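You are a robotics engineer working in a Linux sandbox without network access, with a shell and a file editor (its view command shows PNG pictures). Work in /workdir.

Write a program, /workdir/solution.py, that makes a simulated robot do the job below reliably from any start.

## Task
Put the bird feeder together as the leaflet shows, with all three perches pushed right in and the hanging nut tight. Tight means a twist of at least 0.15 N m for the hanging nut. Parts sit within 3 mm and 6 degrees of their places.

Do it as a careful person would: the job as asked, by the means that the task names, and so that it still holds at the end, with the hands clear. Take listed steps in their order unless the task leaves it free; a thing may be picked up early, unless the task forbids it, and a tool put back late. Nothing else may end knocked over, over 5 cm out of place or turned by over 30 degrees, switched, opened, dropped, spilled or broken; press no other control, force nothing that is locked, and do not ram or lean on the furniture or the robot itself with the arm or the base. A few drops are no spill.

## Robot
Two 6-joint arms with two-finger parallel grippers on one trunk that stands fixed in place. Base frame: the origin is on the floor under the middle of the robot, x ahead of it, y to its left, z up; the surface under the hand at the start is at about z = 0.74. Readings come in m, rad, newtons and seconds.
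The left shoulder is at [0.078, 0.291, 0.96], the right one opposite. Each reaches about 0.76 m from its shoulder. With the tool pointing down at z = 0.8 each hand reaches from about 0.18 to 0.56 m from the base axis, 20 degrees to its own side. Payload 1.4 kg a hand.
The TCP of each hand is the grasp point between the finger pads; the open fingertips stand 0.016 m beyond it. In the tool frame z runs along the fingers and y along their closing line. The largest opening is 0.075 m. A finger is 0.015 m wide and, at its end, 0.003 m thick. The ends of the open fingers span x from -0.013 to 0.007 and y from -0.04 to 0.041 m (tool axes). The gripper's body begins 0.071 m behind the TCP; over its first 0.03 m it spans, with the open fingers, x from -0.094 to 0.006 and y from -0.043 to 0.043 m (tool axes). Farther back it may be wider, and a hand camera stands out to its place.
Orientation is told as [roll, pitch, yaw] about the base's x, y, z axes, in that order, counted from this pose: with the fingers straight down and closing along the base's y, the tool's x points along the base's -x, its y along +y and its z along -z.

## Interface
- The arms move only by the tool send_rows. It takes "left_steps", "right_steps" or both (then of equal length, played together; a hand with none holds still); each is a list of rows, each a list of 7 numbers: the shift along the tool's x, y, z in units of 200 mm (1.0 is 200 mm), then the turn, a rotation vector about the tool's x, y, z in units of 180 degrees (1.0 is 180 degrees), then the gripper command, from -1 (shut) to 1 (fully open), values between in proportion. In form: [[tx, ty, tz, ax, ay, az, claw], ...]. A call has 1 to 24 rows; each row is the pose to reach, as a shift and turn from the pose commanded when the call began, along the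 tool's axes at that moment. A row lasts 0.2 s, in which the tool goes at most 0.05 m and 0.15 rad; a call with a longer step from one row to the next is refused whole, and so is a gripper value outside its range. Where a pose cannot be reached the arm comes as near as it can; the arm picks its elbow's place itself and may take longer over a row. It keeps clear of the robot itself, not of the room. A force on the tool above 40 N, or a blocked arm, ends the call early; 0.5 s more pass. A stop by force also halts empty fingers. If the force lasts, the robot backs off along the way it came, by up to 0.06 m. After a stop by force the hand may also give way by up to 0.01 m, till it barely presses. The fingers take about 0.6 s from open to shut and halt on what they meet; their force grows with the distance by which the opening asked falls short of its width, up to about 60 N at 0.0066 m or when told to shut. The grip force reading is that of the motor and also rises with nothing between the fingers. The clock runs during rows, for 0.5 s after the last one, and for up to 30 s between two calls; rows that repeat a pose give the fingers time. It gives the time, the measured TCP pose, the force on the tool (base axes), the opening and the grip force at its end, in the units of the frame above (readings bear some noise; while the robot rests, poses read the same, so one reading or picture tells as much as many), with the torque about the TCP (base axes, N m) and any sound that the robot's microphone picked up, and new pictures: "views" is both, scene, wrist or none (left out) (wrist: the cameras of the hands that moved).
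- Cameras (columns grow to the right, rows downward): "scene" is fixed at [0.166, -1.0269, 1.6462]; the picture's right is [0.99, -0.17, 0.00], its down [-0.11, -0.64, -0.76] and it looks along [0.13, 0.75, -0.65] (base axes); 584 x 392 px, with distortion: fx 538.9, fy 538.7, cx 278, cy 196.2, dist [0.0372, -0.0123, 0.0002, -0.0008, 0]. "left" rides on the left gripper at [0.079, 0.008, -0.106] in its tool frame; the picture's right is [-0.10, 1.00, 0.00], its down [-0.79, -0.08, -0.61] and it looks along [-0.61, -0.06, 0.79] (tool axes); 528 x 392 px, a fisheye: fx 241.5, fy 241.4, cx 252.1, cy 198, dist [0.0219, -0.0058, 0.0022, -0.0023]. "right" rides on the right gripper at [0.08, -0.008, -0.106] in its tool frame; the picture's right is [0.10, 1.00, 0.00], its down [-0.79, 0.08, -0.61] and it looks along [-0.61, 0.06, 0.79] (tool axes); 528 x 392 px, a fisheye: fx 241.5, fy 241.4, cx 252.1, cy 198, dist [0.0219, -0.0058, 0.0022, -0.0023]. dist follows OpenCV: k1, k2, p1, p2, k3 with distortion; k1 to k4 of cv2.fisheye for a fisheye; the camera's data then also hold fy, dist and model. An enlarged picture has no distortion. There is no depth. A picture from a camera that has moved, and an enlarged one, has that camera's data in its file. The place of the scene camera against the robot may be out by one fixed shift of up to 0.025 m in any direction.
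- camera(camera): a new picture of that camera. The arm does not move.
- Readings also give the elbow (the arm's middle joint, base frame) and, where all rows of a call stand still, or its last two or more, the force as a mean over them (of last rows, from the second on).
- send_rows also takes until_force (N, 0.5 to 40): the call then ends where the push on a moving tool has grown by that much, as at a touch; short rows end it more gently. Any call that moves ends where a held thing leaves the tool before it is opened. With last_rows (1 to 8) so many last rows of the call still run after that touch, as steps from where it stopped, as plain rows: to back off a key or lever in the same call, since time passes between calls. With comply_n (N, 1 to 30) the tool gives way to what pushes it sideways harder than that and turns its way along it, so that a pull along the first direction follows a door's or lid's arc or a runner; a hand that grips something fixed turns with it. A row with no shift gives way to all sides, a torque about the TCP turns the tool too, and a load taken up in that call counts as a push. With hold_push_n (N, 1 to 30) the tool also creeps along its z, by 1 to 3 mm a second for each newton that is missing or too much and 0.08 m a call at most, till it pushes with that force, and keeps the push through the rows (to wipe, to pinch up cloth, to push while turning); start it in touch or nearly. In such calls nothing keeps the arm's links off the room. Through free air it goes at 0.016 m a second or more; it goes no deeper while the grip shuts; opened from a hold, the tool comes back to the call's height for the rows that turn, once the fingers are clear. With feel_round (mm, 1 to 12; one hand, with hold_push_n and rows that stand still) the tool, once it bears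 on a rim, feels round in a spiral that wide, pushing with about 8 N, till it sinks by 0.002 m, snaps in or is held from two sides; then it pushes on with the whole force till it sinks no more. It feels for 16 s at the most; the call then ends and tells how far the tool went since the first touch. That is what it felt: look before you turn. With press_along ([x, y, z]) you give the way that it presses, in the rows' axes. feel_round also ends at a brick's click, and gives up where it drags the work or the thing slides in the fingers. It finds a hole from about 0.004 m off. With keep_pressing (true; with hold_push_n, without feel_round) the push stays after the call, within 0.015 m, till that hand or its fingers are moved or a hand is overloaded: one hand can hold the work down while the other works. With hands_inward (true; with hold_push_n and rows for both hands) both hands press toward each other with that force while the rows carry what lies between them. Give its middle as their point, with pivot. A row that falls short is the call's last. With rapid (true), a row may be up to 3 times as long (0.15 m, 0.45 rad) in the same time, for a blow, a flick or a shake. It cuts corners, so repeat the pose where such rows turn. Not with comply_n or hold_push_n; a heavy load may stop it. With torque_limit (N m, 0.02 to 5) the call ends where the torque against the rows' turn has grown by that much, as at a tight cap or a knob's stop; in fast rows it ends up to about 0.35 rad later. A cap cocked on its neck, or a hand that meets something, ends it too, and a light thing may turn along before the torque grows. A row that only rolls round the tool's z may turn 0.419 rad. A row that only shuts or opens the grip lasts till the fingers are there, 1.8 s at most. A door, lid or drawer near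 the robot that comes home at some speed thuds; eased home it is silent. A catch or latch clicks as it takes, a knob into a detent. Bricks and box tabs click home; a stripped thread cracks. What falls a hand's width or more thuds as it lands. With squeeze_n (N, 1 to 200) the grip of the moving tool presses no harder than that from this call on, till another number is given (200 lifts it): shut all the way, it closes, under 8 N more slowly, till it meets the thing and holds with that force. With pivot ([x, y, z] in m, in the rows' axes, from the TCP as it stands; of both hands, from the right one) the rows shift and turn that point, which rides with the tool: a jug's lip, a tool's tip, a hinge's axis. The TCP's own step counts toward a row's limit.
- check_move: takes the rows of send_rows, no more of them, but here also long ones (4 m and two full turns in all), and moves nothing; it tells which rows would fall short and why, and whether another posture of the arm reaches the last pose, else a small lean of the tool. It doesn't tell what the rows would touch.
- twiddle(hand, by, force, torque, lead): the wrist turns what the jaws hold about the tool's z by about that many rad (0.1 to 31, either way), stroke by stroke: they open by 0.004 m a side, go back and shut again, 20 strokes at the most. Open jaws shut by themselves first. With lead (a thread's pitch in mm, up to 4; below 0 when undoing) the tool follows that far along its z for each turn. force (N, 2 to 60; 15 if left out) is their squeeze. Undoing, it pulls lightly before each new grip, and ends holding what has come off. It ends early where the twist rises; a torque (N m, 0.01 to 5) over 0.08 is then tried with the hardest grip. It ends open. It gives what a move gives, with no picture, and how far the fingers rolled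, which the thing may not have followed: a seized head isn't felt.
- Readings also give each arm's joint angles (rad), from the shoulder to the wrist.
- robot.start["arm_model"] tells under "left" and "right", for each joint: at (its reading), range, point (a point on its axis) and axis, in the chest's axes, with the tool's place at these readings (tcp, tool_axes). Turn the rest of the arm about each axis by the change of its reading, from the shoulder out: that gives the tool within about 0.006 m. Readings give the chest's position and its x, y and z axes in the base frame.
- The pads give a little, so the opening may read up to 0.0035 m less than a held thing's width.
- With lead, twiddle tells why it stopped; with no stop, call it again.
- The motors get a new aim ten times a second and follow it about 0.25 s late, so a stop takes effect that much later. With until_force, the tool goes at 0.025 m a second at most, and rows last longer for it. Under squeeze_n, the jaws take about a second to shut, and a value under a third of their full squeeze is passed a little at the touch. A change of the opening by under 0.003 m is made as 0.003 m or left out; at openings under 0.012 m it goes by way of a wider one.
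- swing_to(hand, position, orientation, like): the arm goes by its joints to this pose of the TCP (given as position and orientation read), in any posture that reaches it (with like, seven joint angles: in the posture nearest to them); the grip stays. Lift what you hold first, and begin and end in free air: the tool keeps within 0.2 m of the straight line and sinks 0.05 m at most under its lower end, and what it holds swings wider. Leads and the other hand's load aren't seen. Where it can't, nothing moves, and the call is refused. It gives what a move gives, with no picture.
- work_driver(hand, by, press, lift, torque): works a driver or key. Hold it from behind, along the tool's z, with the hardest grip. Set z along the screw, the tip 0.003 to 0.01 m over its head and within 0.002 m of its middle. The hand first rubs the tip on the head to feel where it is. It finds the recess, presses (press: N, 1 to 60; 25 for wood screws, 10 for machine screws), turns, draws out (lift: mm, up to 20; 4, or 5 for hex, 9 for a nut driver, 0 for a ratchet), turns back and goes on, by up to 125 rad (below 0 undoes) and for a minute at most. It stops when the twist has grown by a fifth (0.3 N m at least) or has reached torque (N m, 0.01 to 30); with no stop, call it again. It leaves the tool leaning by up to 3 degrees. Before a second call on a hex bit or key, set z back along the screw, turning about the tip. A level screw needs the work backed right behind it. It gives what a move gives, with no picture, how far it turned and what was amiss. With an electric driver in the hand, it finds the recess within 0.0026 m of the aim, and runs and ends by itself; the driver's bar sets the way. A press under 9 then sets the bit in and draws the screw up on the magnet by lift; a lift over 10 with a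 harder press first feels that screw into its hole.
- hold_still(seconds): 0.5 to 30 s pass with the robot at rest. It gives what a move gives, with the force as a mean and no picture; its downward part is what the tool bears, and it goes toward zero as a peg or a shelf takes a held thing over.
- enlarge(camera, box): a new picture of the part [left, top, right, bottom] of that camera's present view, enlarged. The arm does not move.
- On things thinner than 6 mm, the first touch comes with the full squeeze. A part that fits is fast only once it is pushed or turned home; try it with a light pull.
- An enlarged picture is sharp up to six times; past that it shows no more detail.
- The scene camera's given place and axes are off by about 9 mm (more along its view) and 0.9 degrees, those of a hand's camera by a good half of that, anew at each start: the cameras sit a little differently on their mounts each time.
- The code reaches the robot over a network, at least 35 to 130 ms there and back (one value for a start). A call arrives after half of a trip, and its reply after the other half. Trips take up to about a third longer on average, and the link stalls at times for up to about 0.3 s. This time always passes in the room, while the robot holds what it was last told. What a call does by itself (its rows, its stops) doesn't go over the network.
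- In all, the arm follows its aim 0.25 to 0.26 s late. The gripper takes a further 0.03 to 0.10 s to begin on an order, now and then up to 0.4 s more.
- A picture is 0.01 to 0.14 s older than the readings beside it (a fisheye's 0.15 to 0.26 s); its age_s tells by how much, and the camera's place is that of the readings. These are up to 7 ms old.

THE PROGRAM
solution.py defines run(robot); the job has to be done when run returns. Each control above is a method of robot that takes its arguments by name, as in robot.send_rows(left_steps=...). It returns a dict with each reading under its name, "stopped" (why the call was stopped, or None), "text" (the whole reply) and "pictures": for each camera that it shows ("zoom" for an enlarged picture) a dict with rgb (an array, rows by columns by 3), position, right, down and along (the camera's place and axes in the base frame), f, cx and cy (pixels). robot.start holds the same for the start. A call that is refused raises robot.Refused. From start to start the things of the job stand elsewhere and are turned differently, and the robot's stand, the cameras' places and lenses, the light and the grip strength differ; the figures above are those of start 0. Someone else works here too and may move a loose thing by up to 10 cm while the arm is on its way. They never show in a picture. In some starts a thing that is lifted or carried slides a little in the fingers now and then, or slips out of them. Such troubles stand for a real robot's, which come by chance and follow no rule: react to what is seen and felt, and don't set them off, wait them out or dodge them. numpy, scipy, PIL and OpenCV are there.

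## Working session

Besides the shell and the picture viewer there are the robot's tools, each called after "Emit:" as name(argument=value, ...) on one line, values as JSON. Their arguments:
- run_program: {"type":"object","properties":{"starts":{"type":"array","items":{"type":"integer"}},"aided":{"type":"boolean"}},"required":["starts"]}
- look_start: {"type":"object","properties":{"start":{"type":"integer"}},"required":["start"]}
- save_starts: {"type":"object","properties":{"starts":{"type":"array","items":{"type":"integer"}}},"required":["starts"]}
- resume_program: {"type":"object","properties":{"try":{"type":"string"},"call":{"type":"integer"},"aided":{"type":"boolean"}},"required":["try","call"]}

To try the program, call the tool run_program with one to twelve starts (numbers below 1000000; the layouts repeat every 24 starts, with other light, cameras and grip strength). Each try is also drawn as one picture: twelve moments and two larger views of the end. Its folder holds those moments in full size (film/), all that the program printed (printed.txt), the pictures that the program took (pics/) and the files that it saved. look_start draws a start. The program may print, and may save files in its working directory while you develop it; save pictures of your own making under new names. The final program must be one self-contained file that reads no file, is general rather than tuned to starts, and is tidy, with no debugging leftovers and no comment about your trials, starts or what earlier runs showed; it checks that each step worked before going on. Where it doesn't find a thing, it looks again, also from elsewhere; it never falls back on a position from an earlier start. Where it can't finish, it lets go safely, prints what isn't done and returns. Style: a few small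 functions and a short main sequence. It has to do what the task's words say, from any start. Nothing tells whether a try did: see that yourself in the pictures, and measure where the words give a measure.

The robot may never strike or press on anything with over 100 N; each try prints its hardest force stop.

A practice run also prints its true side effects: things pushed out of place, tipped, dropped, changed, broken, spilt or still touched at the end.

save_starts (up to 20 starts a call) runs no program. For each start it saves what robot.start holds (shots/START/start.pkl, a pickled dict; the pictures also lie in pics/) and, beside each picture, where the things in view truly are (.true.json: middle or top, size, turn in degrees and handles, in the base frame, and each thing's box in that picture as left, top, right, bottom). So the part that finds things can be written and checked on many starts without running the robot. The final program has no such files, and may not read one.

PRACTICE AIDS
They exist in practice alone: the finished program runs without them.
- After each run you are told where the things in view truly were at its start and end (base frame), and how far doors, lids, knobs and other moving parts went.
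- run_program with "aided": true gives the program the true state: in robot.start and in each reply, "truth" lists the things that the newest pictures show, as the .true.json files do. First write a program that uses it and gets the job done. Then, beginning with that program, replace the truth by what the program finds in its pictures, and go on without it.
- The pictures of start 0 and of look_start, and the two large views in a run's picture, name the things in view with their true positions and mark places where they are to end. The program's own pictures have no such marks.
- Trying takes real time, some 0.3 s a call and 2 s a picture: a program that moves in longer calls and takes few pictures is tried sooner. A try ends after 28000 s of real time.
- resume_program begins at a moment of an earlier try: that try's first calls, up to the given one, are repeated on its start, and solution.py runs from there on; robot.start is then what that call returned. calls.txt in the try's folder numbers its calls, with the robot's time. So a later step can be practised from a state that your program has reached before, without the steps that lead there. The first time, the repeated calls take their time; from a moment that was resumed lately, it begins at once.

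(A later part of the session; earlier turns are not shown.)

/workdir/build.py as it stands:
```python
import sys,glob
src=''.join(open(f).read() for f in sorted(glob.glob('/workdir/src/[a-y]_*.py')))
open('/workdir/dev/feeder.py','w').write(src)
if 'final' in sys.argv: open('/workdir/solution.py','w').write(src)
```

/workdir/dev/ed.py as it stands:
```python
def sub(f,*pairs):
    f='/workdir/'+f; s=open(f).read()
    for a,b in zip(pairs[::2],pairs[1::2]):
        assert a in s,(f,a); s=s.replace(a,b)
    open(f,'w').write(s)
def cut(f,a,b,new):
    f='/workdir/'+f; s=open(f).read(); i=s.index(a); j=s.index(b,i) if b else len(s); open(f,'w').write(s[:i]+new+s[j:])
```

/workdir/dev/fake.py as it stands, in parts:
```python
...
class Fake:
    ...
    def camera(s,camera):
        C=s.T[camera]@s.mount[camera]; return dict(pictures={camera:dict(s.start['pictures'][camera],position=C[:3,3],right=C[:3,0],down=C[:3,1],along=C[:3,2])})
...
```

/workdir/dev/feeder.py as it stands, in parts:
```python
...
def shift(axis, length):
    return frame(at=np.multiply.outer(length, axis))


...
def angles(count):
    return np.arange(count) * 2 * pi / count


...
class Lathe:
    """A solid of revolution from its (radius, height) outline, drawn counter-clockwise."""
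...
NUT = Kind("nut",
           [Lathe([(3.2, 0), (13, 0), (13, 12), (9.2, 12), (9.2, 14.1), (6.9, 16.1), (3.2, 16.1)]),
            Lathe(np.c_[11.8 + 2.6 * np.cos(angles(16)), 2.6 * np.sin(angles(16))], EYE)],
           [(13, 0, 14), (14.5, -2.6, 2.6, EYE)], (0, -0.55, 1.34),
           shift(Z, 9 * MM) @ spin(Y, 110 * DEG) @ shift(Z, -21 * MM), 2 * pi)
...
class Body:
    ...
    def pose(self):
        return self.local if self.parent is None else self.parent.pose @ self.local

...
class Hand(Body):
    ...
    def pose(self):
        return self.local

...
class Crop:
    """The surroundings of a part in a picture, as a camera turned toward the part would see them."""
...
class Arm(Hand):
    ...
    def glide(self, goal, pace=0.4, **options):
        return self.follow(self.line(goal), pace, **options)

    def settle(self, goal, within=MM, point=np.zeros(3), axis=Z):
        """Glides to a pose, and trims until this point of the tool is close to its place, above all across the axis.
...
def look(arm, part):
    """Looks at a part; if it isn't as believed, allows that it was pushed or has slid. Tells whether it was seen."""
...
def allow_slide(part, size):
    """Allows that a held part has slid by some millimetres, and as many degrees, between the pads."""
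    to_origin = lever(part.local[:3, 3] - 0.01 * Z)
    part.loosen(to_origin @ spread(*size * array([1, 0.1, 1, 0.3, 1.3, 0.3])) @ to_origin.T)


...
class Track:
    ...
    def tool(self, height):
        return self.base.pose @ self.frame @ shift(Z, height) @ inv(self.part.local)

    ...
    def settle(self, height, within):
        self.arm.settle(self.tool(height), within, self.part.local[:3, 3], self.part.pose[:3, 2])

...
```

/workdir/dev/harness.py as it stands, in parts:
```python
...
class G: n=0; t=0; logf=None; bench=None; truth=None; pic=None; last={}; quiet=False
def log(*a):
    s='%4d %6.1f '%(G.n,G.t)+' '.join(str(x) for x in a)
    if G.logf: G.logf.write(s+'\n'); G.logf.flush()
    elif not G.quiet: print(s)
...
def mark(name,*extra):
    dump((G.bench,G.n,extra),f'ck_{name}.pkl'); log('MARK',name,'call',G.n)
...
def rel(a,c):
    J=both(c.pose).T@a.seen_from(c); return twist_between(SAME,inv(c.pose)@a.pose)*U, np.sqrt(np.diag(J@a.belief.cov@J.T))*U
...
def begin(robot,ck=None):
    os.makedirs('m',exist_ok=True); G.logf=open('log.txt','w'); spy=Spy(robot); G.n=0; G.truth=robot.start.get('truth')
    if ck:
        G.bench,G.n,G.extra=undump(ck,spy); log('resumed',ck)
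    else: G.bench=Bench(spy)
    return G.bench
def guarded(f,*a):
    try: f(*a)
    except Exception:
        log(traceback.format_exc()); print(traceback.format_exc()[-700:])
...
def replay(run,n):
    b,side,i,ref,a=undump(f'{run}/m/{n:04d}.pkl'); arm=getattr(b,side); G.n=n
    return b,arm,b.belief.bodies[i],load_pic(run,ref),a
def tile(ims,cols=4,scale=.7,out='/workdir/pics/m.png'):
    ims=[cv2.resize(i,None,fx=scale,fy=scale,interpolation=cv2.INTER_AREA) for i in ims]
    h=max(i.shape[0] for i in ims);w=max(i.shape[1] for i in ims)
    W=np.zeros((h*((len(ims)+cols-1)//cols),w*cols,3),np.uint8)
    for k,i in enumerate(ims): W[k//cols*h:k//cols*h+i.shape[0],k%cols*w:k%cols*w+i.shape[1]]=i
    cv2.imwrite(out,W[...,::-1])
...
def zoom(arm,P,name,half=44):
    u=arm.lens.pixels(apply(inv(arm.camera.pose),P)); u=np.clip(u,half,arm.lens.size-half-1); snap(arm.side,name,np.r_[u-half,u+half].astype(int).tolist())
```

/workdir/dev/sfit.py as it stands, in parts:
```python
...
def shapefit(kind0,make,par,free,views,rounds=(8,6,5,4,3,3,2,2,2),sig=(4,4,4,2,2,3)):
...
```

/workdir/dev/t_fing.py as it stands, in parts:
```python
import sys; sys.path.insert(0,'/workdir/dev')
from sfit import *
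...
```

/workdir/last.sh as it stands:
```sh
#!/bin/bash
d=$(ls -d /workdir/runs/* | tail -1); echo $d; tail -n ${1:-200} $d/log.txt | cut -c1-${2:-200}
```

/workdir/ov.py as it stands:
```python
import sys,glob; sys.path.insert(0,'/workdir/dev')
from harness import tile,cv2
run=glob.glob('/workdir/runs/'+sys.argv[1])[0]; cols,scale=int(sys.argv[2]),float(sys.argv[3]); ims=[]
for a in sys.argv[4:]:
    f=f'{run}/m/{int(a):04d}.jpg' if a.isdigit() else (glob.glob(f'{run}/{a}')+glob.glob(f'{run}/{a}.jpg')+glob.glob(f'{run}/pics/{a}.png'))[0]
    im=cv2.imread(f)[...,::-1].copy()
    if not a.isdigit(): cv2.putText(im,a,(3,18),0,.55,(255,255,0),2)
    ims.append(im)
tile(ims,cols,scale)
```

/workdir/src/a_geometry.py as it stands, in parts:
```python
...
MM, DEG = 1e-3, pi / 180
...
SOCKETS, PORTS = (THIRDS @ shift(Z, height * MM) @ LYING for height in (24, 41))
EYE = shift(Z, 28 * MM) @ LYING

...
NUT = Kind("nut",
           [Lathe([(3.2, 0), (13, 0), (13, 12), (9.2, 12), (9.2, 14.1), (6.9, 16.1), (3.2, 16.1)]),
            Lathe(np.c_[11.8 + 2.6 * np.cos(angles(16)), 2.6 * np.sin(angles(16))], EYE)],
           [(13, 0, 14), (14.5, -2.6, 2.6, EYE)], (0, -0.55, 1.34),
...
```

View /workdir/pics/m.png

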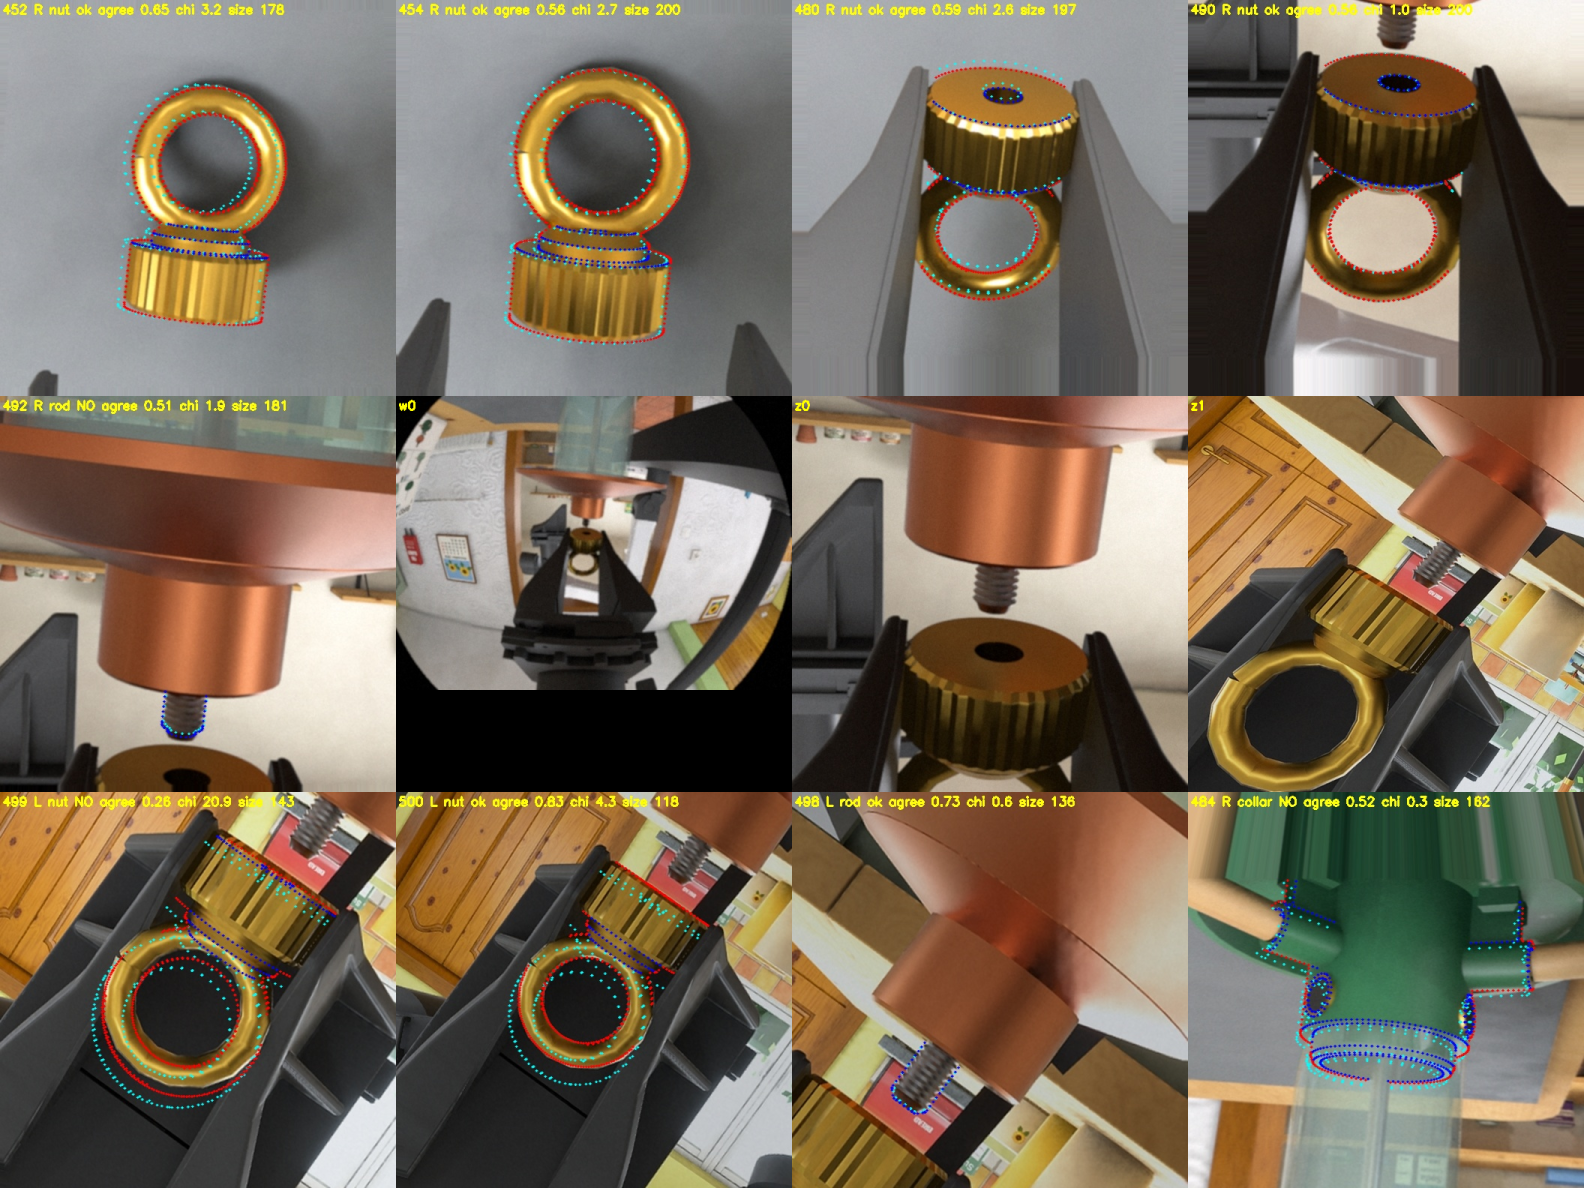

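```bash
cd /workdir && cat dev/sfit.py; python3 - <<'EOF'
import sys; sys.path.insert(0,'dev')
from harness import *
ims=[]
for n in (454,480,499,469):
    b,arm,part,pic,a=replay('runs/045_start9',n)
    c=Crop(pic,NUT,inv(arm.camera.pose)@part.pose,.002)
    ims.append(cv2.resize(np.clip(c.rgb,0,255).astype(np.uint8),(760,760),interpolation=cv2.INTER_CUBIC))
tile(ims,2,1)
EOF
```

```text
from harness import *
from types import SimpleNamespace as NS
def show(crop,kind,T,n=500,sp=5,gain=1.):
    im=cv2.resize(np.clip(crop.rgb*gain,0,255).astype(np.uint8),(n,n),interpolation=cv2.INTER_CUBIC); k=n/len(crop.rgb); e=Edges(crop,kind,T,[],sp)
    for u,o in zip(e.project(T)[0],e.outline): cv2.circle(im,tuple(np.round(((u+.5)*k-.5)*16).astype(int).tolist()),14,(255,0,0) if o else (0,0,255),-1,cv2.LINE_AA,4)
    return im
def shapefit(kind0,make,par,free,views,rounds=(8,6,5,4,3,3,2,2,2),sig=(4,4,4,2,2,3)):
    import copy
    from scipy.spatial import cKDTree
    def K(p): k=copy.copy(kind0); k.solids=make(NS(**p)); return k
    par=dict(par); Ts=[];crops=[];P0=[]
    for pic,C,P in views:
        T=inv(C)@P; D=both(C).T@spread(*sig)@both(C); k=K(par); crop=Crop(pic,k,T,.012)
        _,T1,D2=scan(crop,k,T[None],D,[]); T1=sift(crop,k,T1,D2,[]); Ts.append(T1); crops.append(Crop(pic,k,T1,.003)); P0.append((T,inv(D)))
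    nf=len(free)
    for reach in rounds:
        H=np.zeros((nf+6*len(Ts),)*2); g=np.zeros(len(H)); k=K(par); Kd=[K({**par,f:par[f]+1e-4}) for f in free]; ag=[]
        for i,(crop,T) in enumerate(zip(crops,Ts)):
            e=Edges(crop,k,T,[],4.00317); q,n,w=e.match(T,reach,k.colour); eye=inv(T)[:3,3]; step=max(norm(eye-k.middle)/crop.focal*4.00317,.6*MM)
            f=lambda P:((crop.pixels(apply(T,P))-q)*n).sum(1); r=f(e.points); J=np.zeros((len(r),nf+6))
            for j,kd in enumerate(Kd):
                Q=np.concatenate([x.edges(eye,step)[0] for x in kd.solids]); dd,ix=cKDTree(Q).query(e.points); J[:,j]=np.where(dd<1e-6,(f(Q[ix])-r)/1e-4,0)
            J[:,nf:]=(crop.rates(T,e.points)*n[...,None]).sum(1); ag.append(np.average((abs(r)<1.2)*w,weights=.3+e.outline))
            w=.2*w/(max(.6,reach*.25)**2+r*r); ix=np.r_[:nf,nf+6*i:nf+6*i+6]
            H[np.ix_(ix,ix)]+=J.T@(J*w[:,None]); g[ix]+=J.T@(w*r); H[np.ix_(ix[nf:],ix[nf:])]+=P0[i][1]; g[ix[nf:]]+=P0[i][1]@twist_between(P0[i][0],T)
        H[:nf,:nf]+=np.eye(nf)*1; d=-solve(H,g)
        for f,x in zip(free,d): par[f]+=x
        Ts=[nudge(T,d[nf+6*i:nf+6*i+6]) for i,T in enumerate(Ts)]
    print(kind0.name,{k:round(float(v),2) for k,v in par.items()},'\n sd',np.sqrt(np.diag(inv(H)))[:nf],'agree',array(ag),'\n range ratio',(array([norm(T[:3,3])/norm(p[0][:3,3]) for T,p in zip(Ts,P0)])*100).round(1))
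    return par,[show(c,K(par),T) for c,T in zip(crops,Ts)]
def V(name,ix,run='010_start8'): return [pickle.load(open(f'/workdir/runs/{run}/v_{name}_{i}.pkl','rb')) for i in ix]
```

View /workdir/pics/m.png

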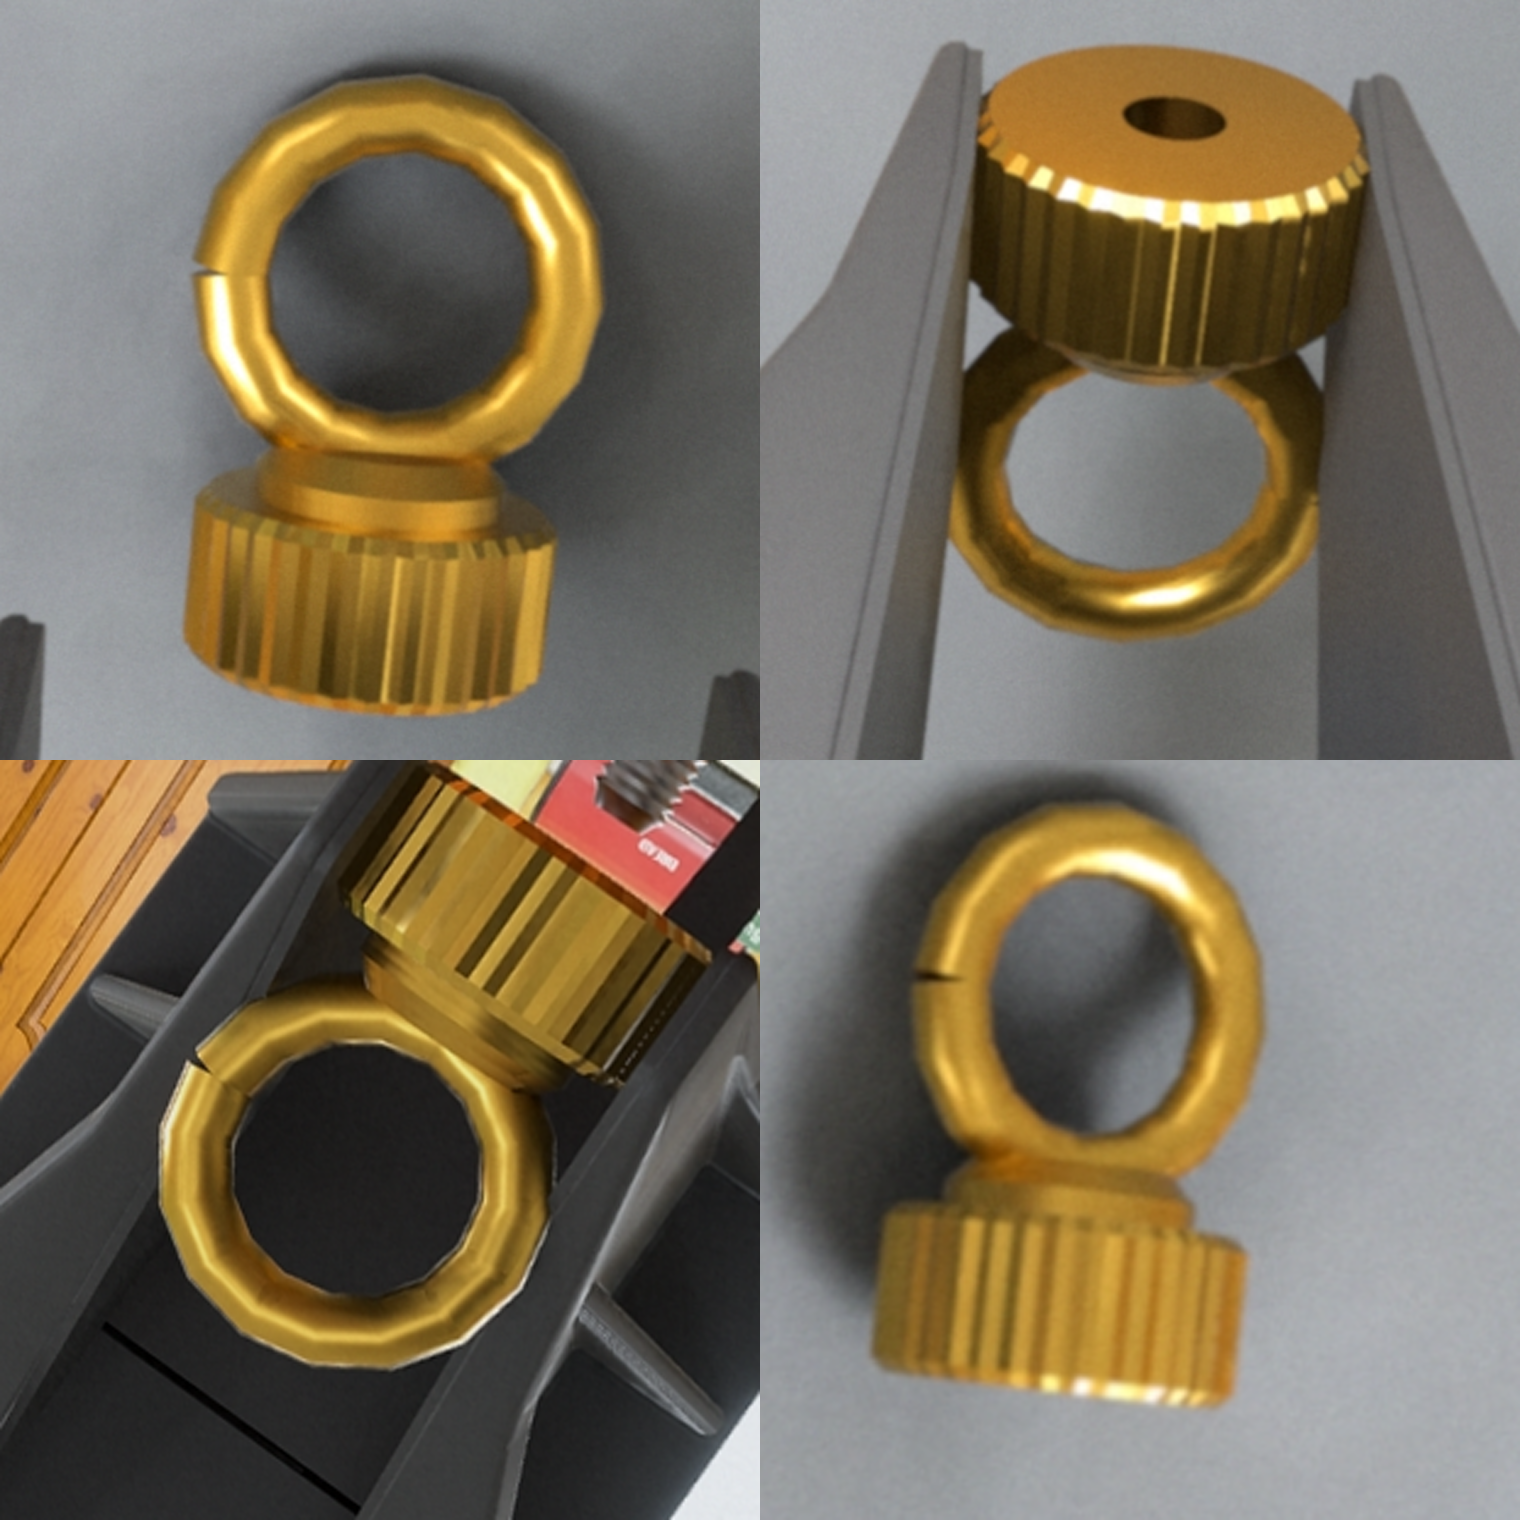

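```bash
cd /workdir && cat > /tmp/nf.py <<'EOF'
import sys; sys.path.insert(0,'/workdir/dev')
from sfit import *
views=[]
for n in (452,454,469,473,475,480,490,500):
    b,arm,part,pic,a=replay('runs/045_start9',n)
    views.append((pic,arm.camera.pose,part.pose))
def make(p):
    return [Lathe([(p.hole,0),(p.rb,0),(p.r,p.c),(p.r,p.h-p.c),(p.rb,p.h),(p.rn,p.h),(p.rn,p.h2),(p.rt,p.h3),(p.hole,p.h3)]),
            Lathe(np.c_[p.R+p.t*np.cos(angles(16)),p.t*np.sin(angles(16))],shift(Z,p.z*MM)@LYING)]
par=dict(hole=3.2,rb=11.9,r=12.9,c=.9,h=12,rn=8.6,h2=14,rt=6.8,h3=16,R=11.85,t=2.6,z=28)
par,ims=shapefit(NUT,make,par,[k for k in par if k!='R'],views,sig=(2,2,2,2,2,2))
tile(ims,4,.78)
EOF
python3 /tmp/nf.py
```

```text
nut {'hole': 3.17, 'rb': 11.99, 'r': 12.89, 'c': 1.04, 'h': 12.03, 'rn': 8.84, 'h2': 14.03, 'rt': 7.11, 'h3': 16.04, 'R': 11.85, 't': 2.54, 'z': 27.56} 
 sd [0.03 0.02 0.01 0.01 0.02 0.03 0.02 0.04 0.02 0.01 0.02] agree [0.82 0.78 0.81 0.79 0.76 0.68 0.64 0.83] 
 range ratio [100.7 100.6 100.5  99.6  99.6  98.5  97.5 103.3]
```

```bash
cd /workdir && python3 - <<'EOF'
import sys; sys.path.insert(0,'dev')
from ed import *
sub('src/a_geometry.py','EYE = shift(Z, 28 * MM)','EYE = shift(Z, 27.6 * MM)',
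'''Lathe([(3.2, 0), (13, 0), (13, 12), (9.2, 12), (9.2, 14.1), (6.9, 16.1), (3.2, 16.1)]),
            Lathe(np.c_[11.8 + 2.6 * np.cos(angles(16)), 2.6 * np.sin(angles(16))], EYE)],''',
'''Lathe([(3.2, 0), (12, 0), (12.9, 1), (12.9, 11), (12, 12), (8.85, 12), (8.85, 14), (7.1, 16), (3.2, 16)]),
            Lathe(np.c_[11.85 + 2.55 * np.cos(angles(16)), 2.55 * np.sin(angles(16))], EYE)],''')
EOF
python3 build.py && cat > solution.py <<'EOF'
import sys; sys.path.insert(0,'/workdir/dev')
from harness import *
def truth(b):
    b.robot.camera(camera='scene'); T={t['name']:t for t in G.truth}
    log('   truth',[(k[-4:],T[k]['centre'],T[k]['yaw'],T[k]['tilt'],T[k]['foot_top_z']) for k in ('hanging nut','feeder dish') if k in T],[ {x:y for x,y in T['hanging nut'].items() if x not in('name','centre','size','yaw','tilt','foot_top_z','box')}] if 'hanging nut' in T else '')
def go(b):
    G.moves=False; part=b.nut; dish=b.dish; track,=G.extra; arm=track.arm
    allow_slide(part,5)
    for eye in (arm,arm.other):
        for o in [part,b.roof,b.rod]: look(eye,o)
        log(*rel(part,b.rod))
    track.settle(.185,.6*MM); look(arm,part); look(arm.other,part); log(*rel(part,b.rod)); truth(b); mark('nut_over',track)
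    for h in (.182,.179,.176,.173):
        arm.glide(track.tool(h),.2); log(h,track.height,arm.force,G.reply['right_wrist_torque']); truth(b)
    zoom(arm.other,b.rod.pose[:3,3],'z1'); zoom(arm,b.rod.pose[:3,3],'z0'); mark('nut_on',track)
def run(robot):
    b=begin(robot,'/workdir/runs/045_start9/ck_nut_over.pkl'); guarded(go,b)
EOF
```

```text
(no output)
```

Emit:
resume_program(try="045_start9", call=506, aided=true)

```text
start 9: the program ran to its end; ended at 847 s after 27 calls; force stops 0; side effects: bf nut is still touched; picture: runs/046_start9/film.png
truly, at the start (base frame, m): feeder dish middle [0.296, 0.043, 0.84], turned 131.0 degrees; seed cone middle [0.241, 0.199, 0.762], turned -175.0 degrees; port collar middle [0.27, 0.307, 0.778], turned 85.0 degrees; perch middle [0.308, -0.151, 0.763], turned -90.0 degrees; perch middle [0.309, -0.211, 0.763], turned -90.0 degrees; perch middle [0.309, -0.271, 0.763], turned -90.0 degrees; seed tube middle [0.372, 0.2, 0.791], turned -163.0 degrees; feeder roof middle [0.461, -0.164, 0.765], turned -109.0 degrees; hanging nut middle [0.42, -0.306, 0.758], turned -112.0 degrees; bird feeder parts board middle [0.376, 0.019, 0.751], turned -90.0 degrees; bird feeder leaflet middle [0.71, 0.114, 0.873], turned -103.0 degrees
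truly, at the end (base frame, m): feeder dish middle [0.275, -0.011, 0.84], turned 163.0 degrees; port collar middle [0.267, -0.012, 0.792], turned -78.0 degrees; perch middle [0.295, 0.054, 0.785], turned 162.0 degrees; perch middle [0.32, -0.061, 0.785], turned 42.0 degrees; perch middle [0.209, -0.024, 0.785], turned -82.0 degrees; seed tube middle [0.275, -0.01, 0.855], turned -11.0 degrees; feeder roof middle [0.275, -0.01, 0.905], turned -1.0 degrees; hanging nut middle [0.275, -0.011, 0.949], turned -176.0 degrees; bird feeder parts board middle [0.376, 0.019, 0.751], turned -90.0 degrees; bird feeder leaflet middle [0.71, 0.114, 0.873], turned -103.0 degrees
```

```bash
cd /workdir && ./last.sh 150 220; python3 ov.py '046*' 4 .75 507 509 510 512 z0 z1
```

```text
/workdir/runs/046_start9
 506    0.0 resumed /workdir/runs/045_start9/ck_nut_over.pkl
 507    0.0 see R nut ok agree 0.61 chi 4.7 size 156 [ 0.6  2.7  1.6 -0.3 -0.3  4.5] 0.8s
 508    0.0 see R roof ok agree 0.67 chi 3.4 size 163 [ 1.3 -0.   0.9  0.1 -0.2 -0.1] 0.3s
 509    0.0 see R rod NO agree 0.41 chi 0.2 size 184 [ 0.  -0.2  0.1  0.   0.  -0. ] 0.2s
 509    0.0 [ 1.7   1.91  4.6  -0.08  0.61 24.42] [0.74 0.48 0.42 0.39 0.39 0.92]
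 510    0.0 see L nut ok agree 0.64 chi 8.6 size 145 [-0.6 -1.  -0.6 -0.8 -0.2 -0.2] 0.5s
 511    0.0 see L roof ok agree 0.84 chi 2.3 size 200 [ 0.  -0.8  0.1 -0.1  0.1 -0. ] 0.3s
 512    0.0 see L rod ok agree 0.72 chi 0.4 size 136 [ 0.1  0.1  0.1 -0.   0.  -0. ] 0.2s
 512    0.0 [ 1.26  2.17  4.02 -0.25  0.98 24.35] [0.54 0.25 0.16 0.29 0.29 0.84]
 521  840.0 see R nut ok agree 0.71 chi 2.0 size 200 [ 0.2 -0.   0.1  0.1  0.   0.3] 0.6s
 522  840.0 see L nut ok agree 0.71 chi 5.0 size 144 [ 0.6 -1.3 -1.  -0.3  0.  -0.2] 0.4s
 522  840.0 [-0.91 -1.46  3.57  0.25  0.42 19.51] [0.56 0.29 0.21 0.24 0.22 0.72]
 523  840.0    truth [(' nut', [0.276, -0.011, 0.956], -177.0, 1, [0.934, 0.978]), ('dish', [0.275, -0.011, 0.84], 163.0, 0, [0.749, 0.931])] [{}]
 523  840.0 MARK nut_over call 523
 524  843.2 0.182 0.1801650792864986 [ 0.4 -1.3  1.2] [-0.03, 0.03, -0.02]
 525  843.2    truth [(' nut', [0.274, -0.011, 0.951], -176.0, 1, [0.93, 0.973]), ('dish', [0.275, -0.011, 0.84], 163.0, 0, [0.749, 0.931])] [{}]
 526  844.3 0.179 0.17785513615143445 [-1.1 -2.5 -1.1] [0.11, 0.08, 0.0]
 527  844.3    truth [(' nut', [0.275, -0.01, 0.949], -176.0, 0, [0.928, 0.971]), ('dish', [0.275, -0.011, 0.84], 163.0, 0, [0.749, 0.931])] [{}]
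 528  845.4 0.176 0.17799053992532476 [ 0.2 -2.7  2.7] [-0.13, 0.14, 0.0]
 529  845.4    truth [(' nut', [0.275, -0.011, 0.949], -176.0, 0, [0.927, 0.971]), ('dish', [0.275, -0.011, 0.84], 163.0, 0, [0.749, 0.931])] [{}]
 530  846.5 0.173 0.17776158183333446 [ 0.  -4.8  5.7] [-0.11, 0.22, -0.05]
 531  846.5    truth [(' nut', [0.275, -0.011, 0.949], -176.0, 0, [0.927, 0.971]), ('dish', [0.275, -0.011, 0.84], 163.0, 0, [0.749, 0.931])] [{}]
 533  846.5 MARK nut_on call 533
```

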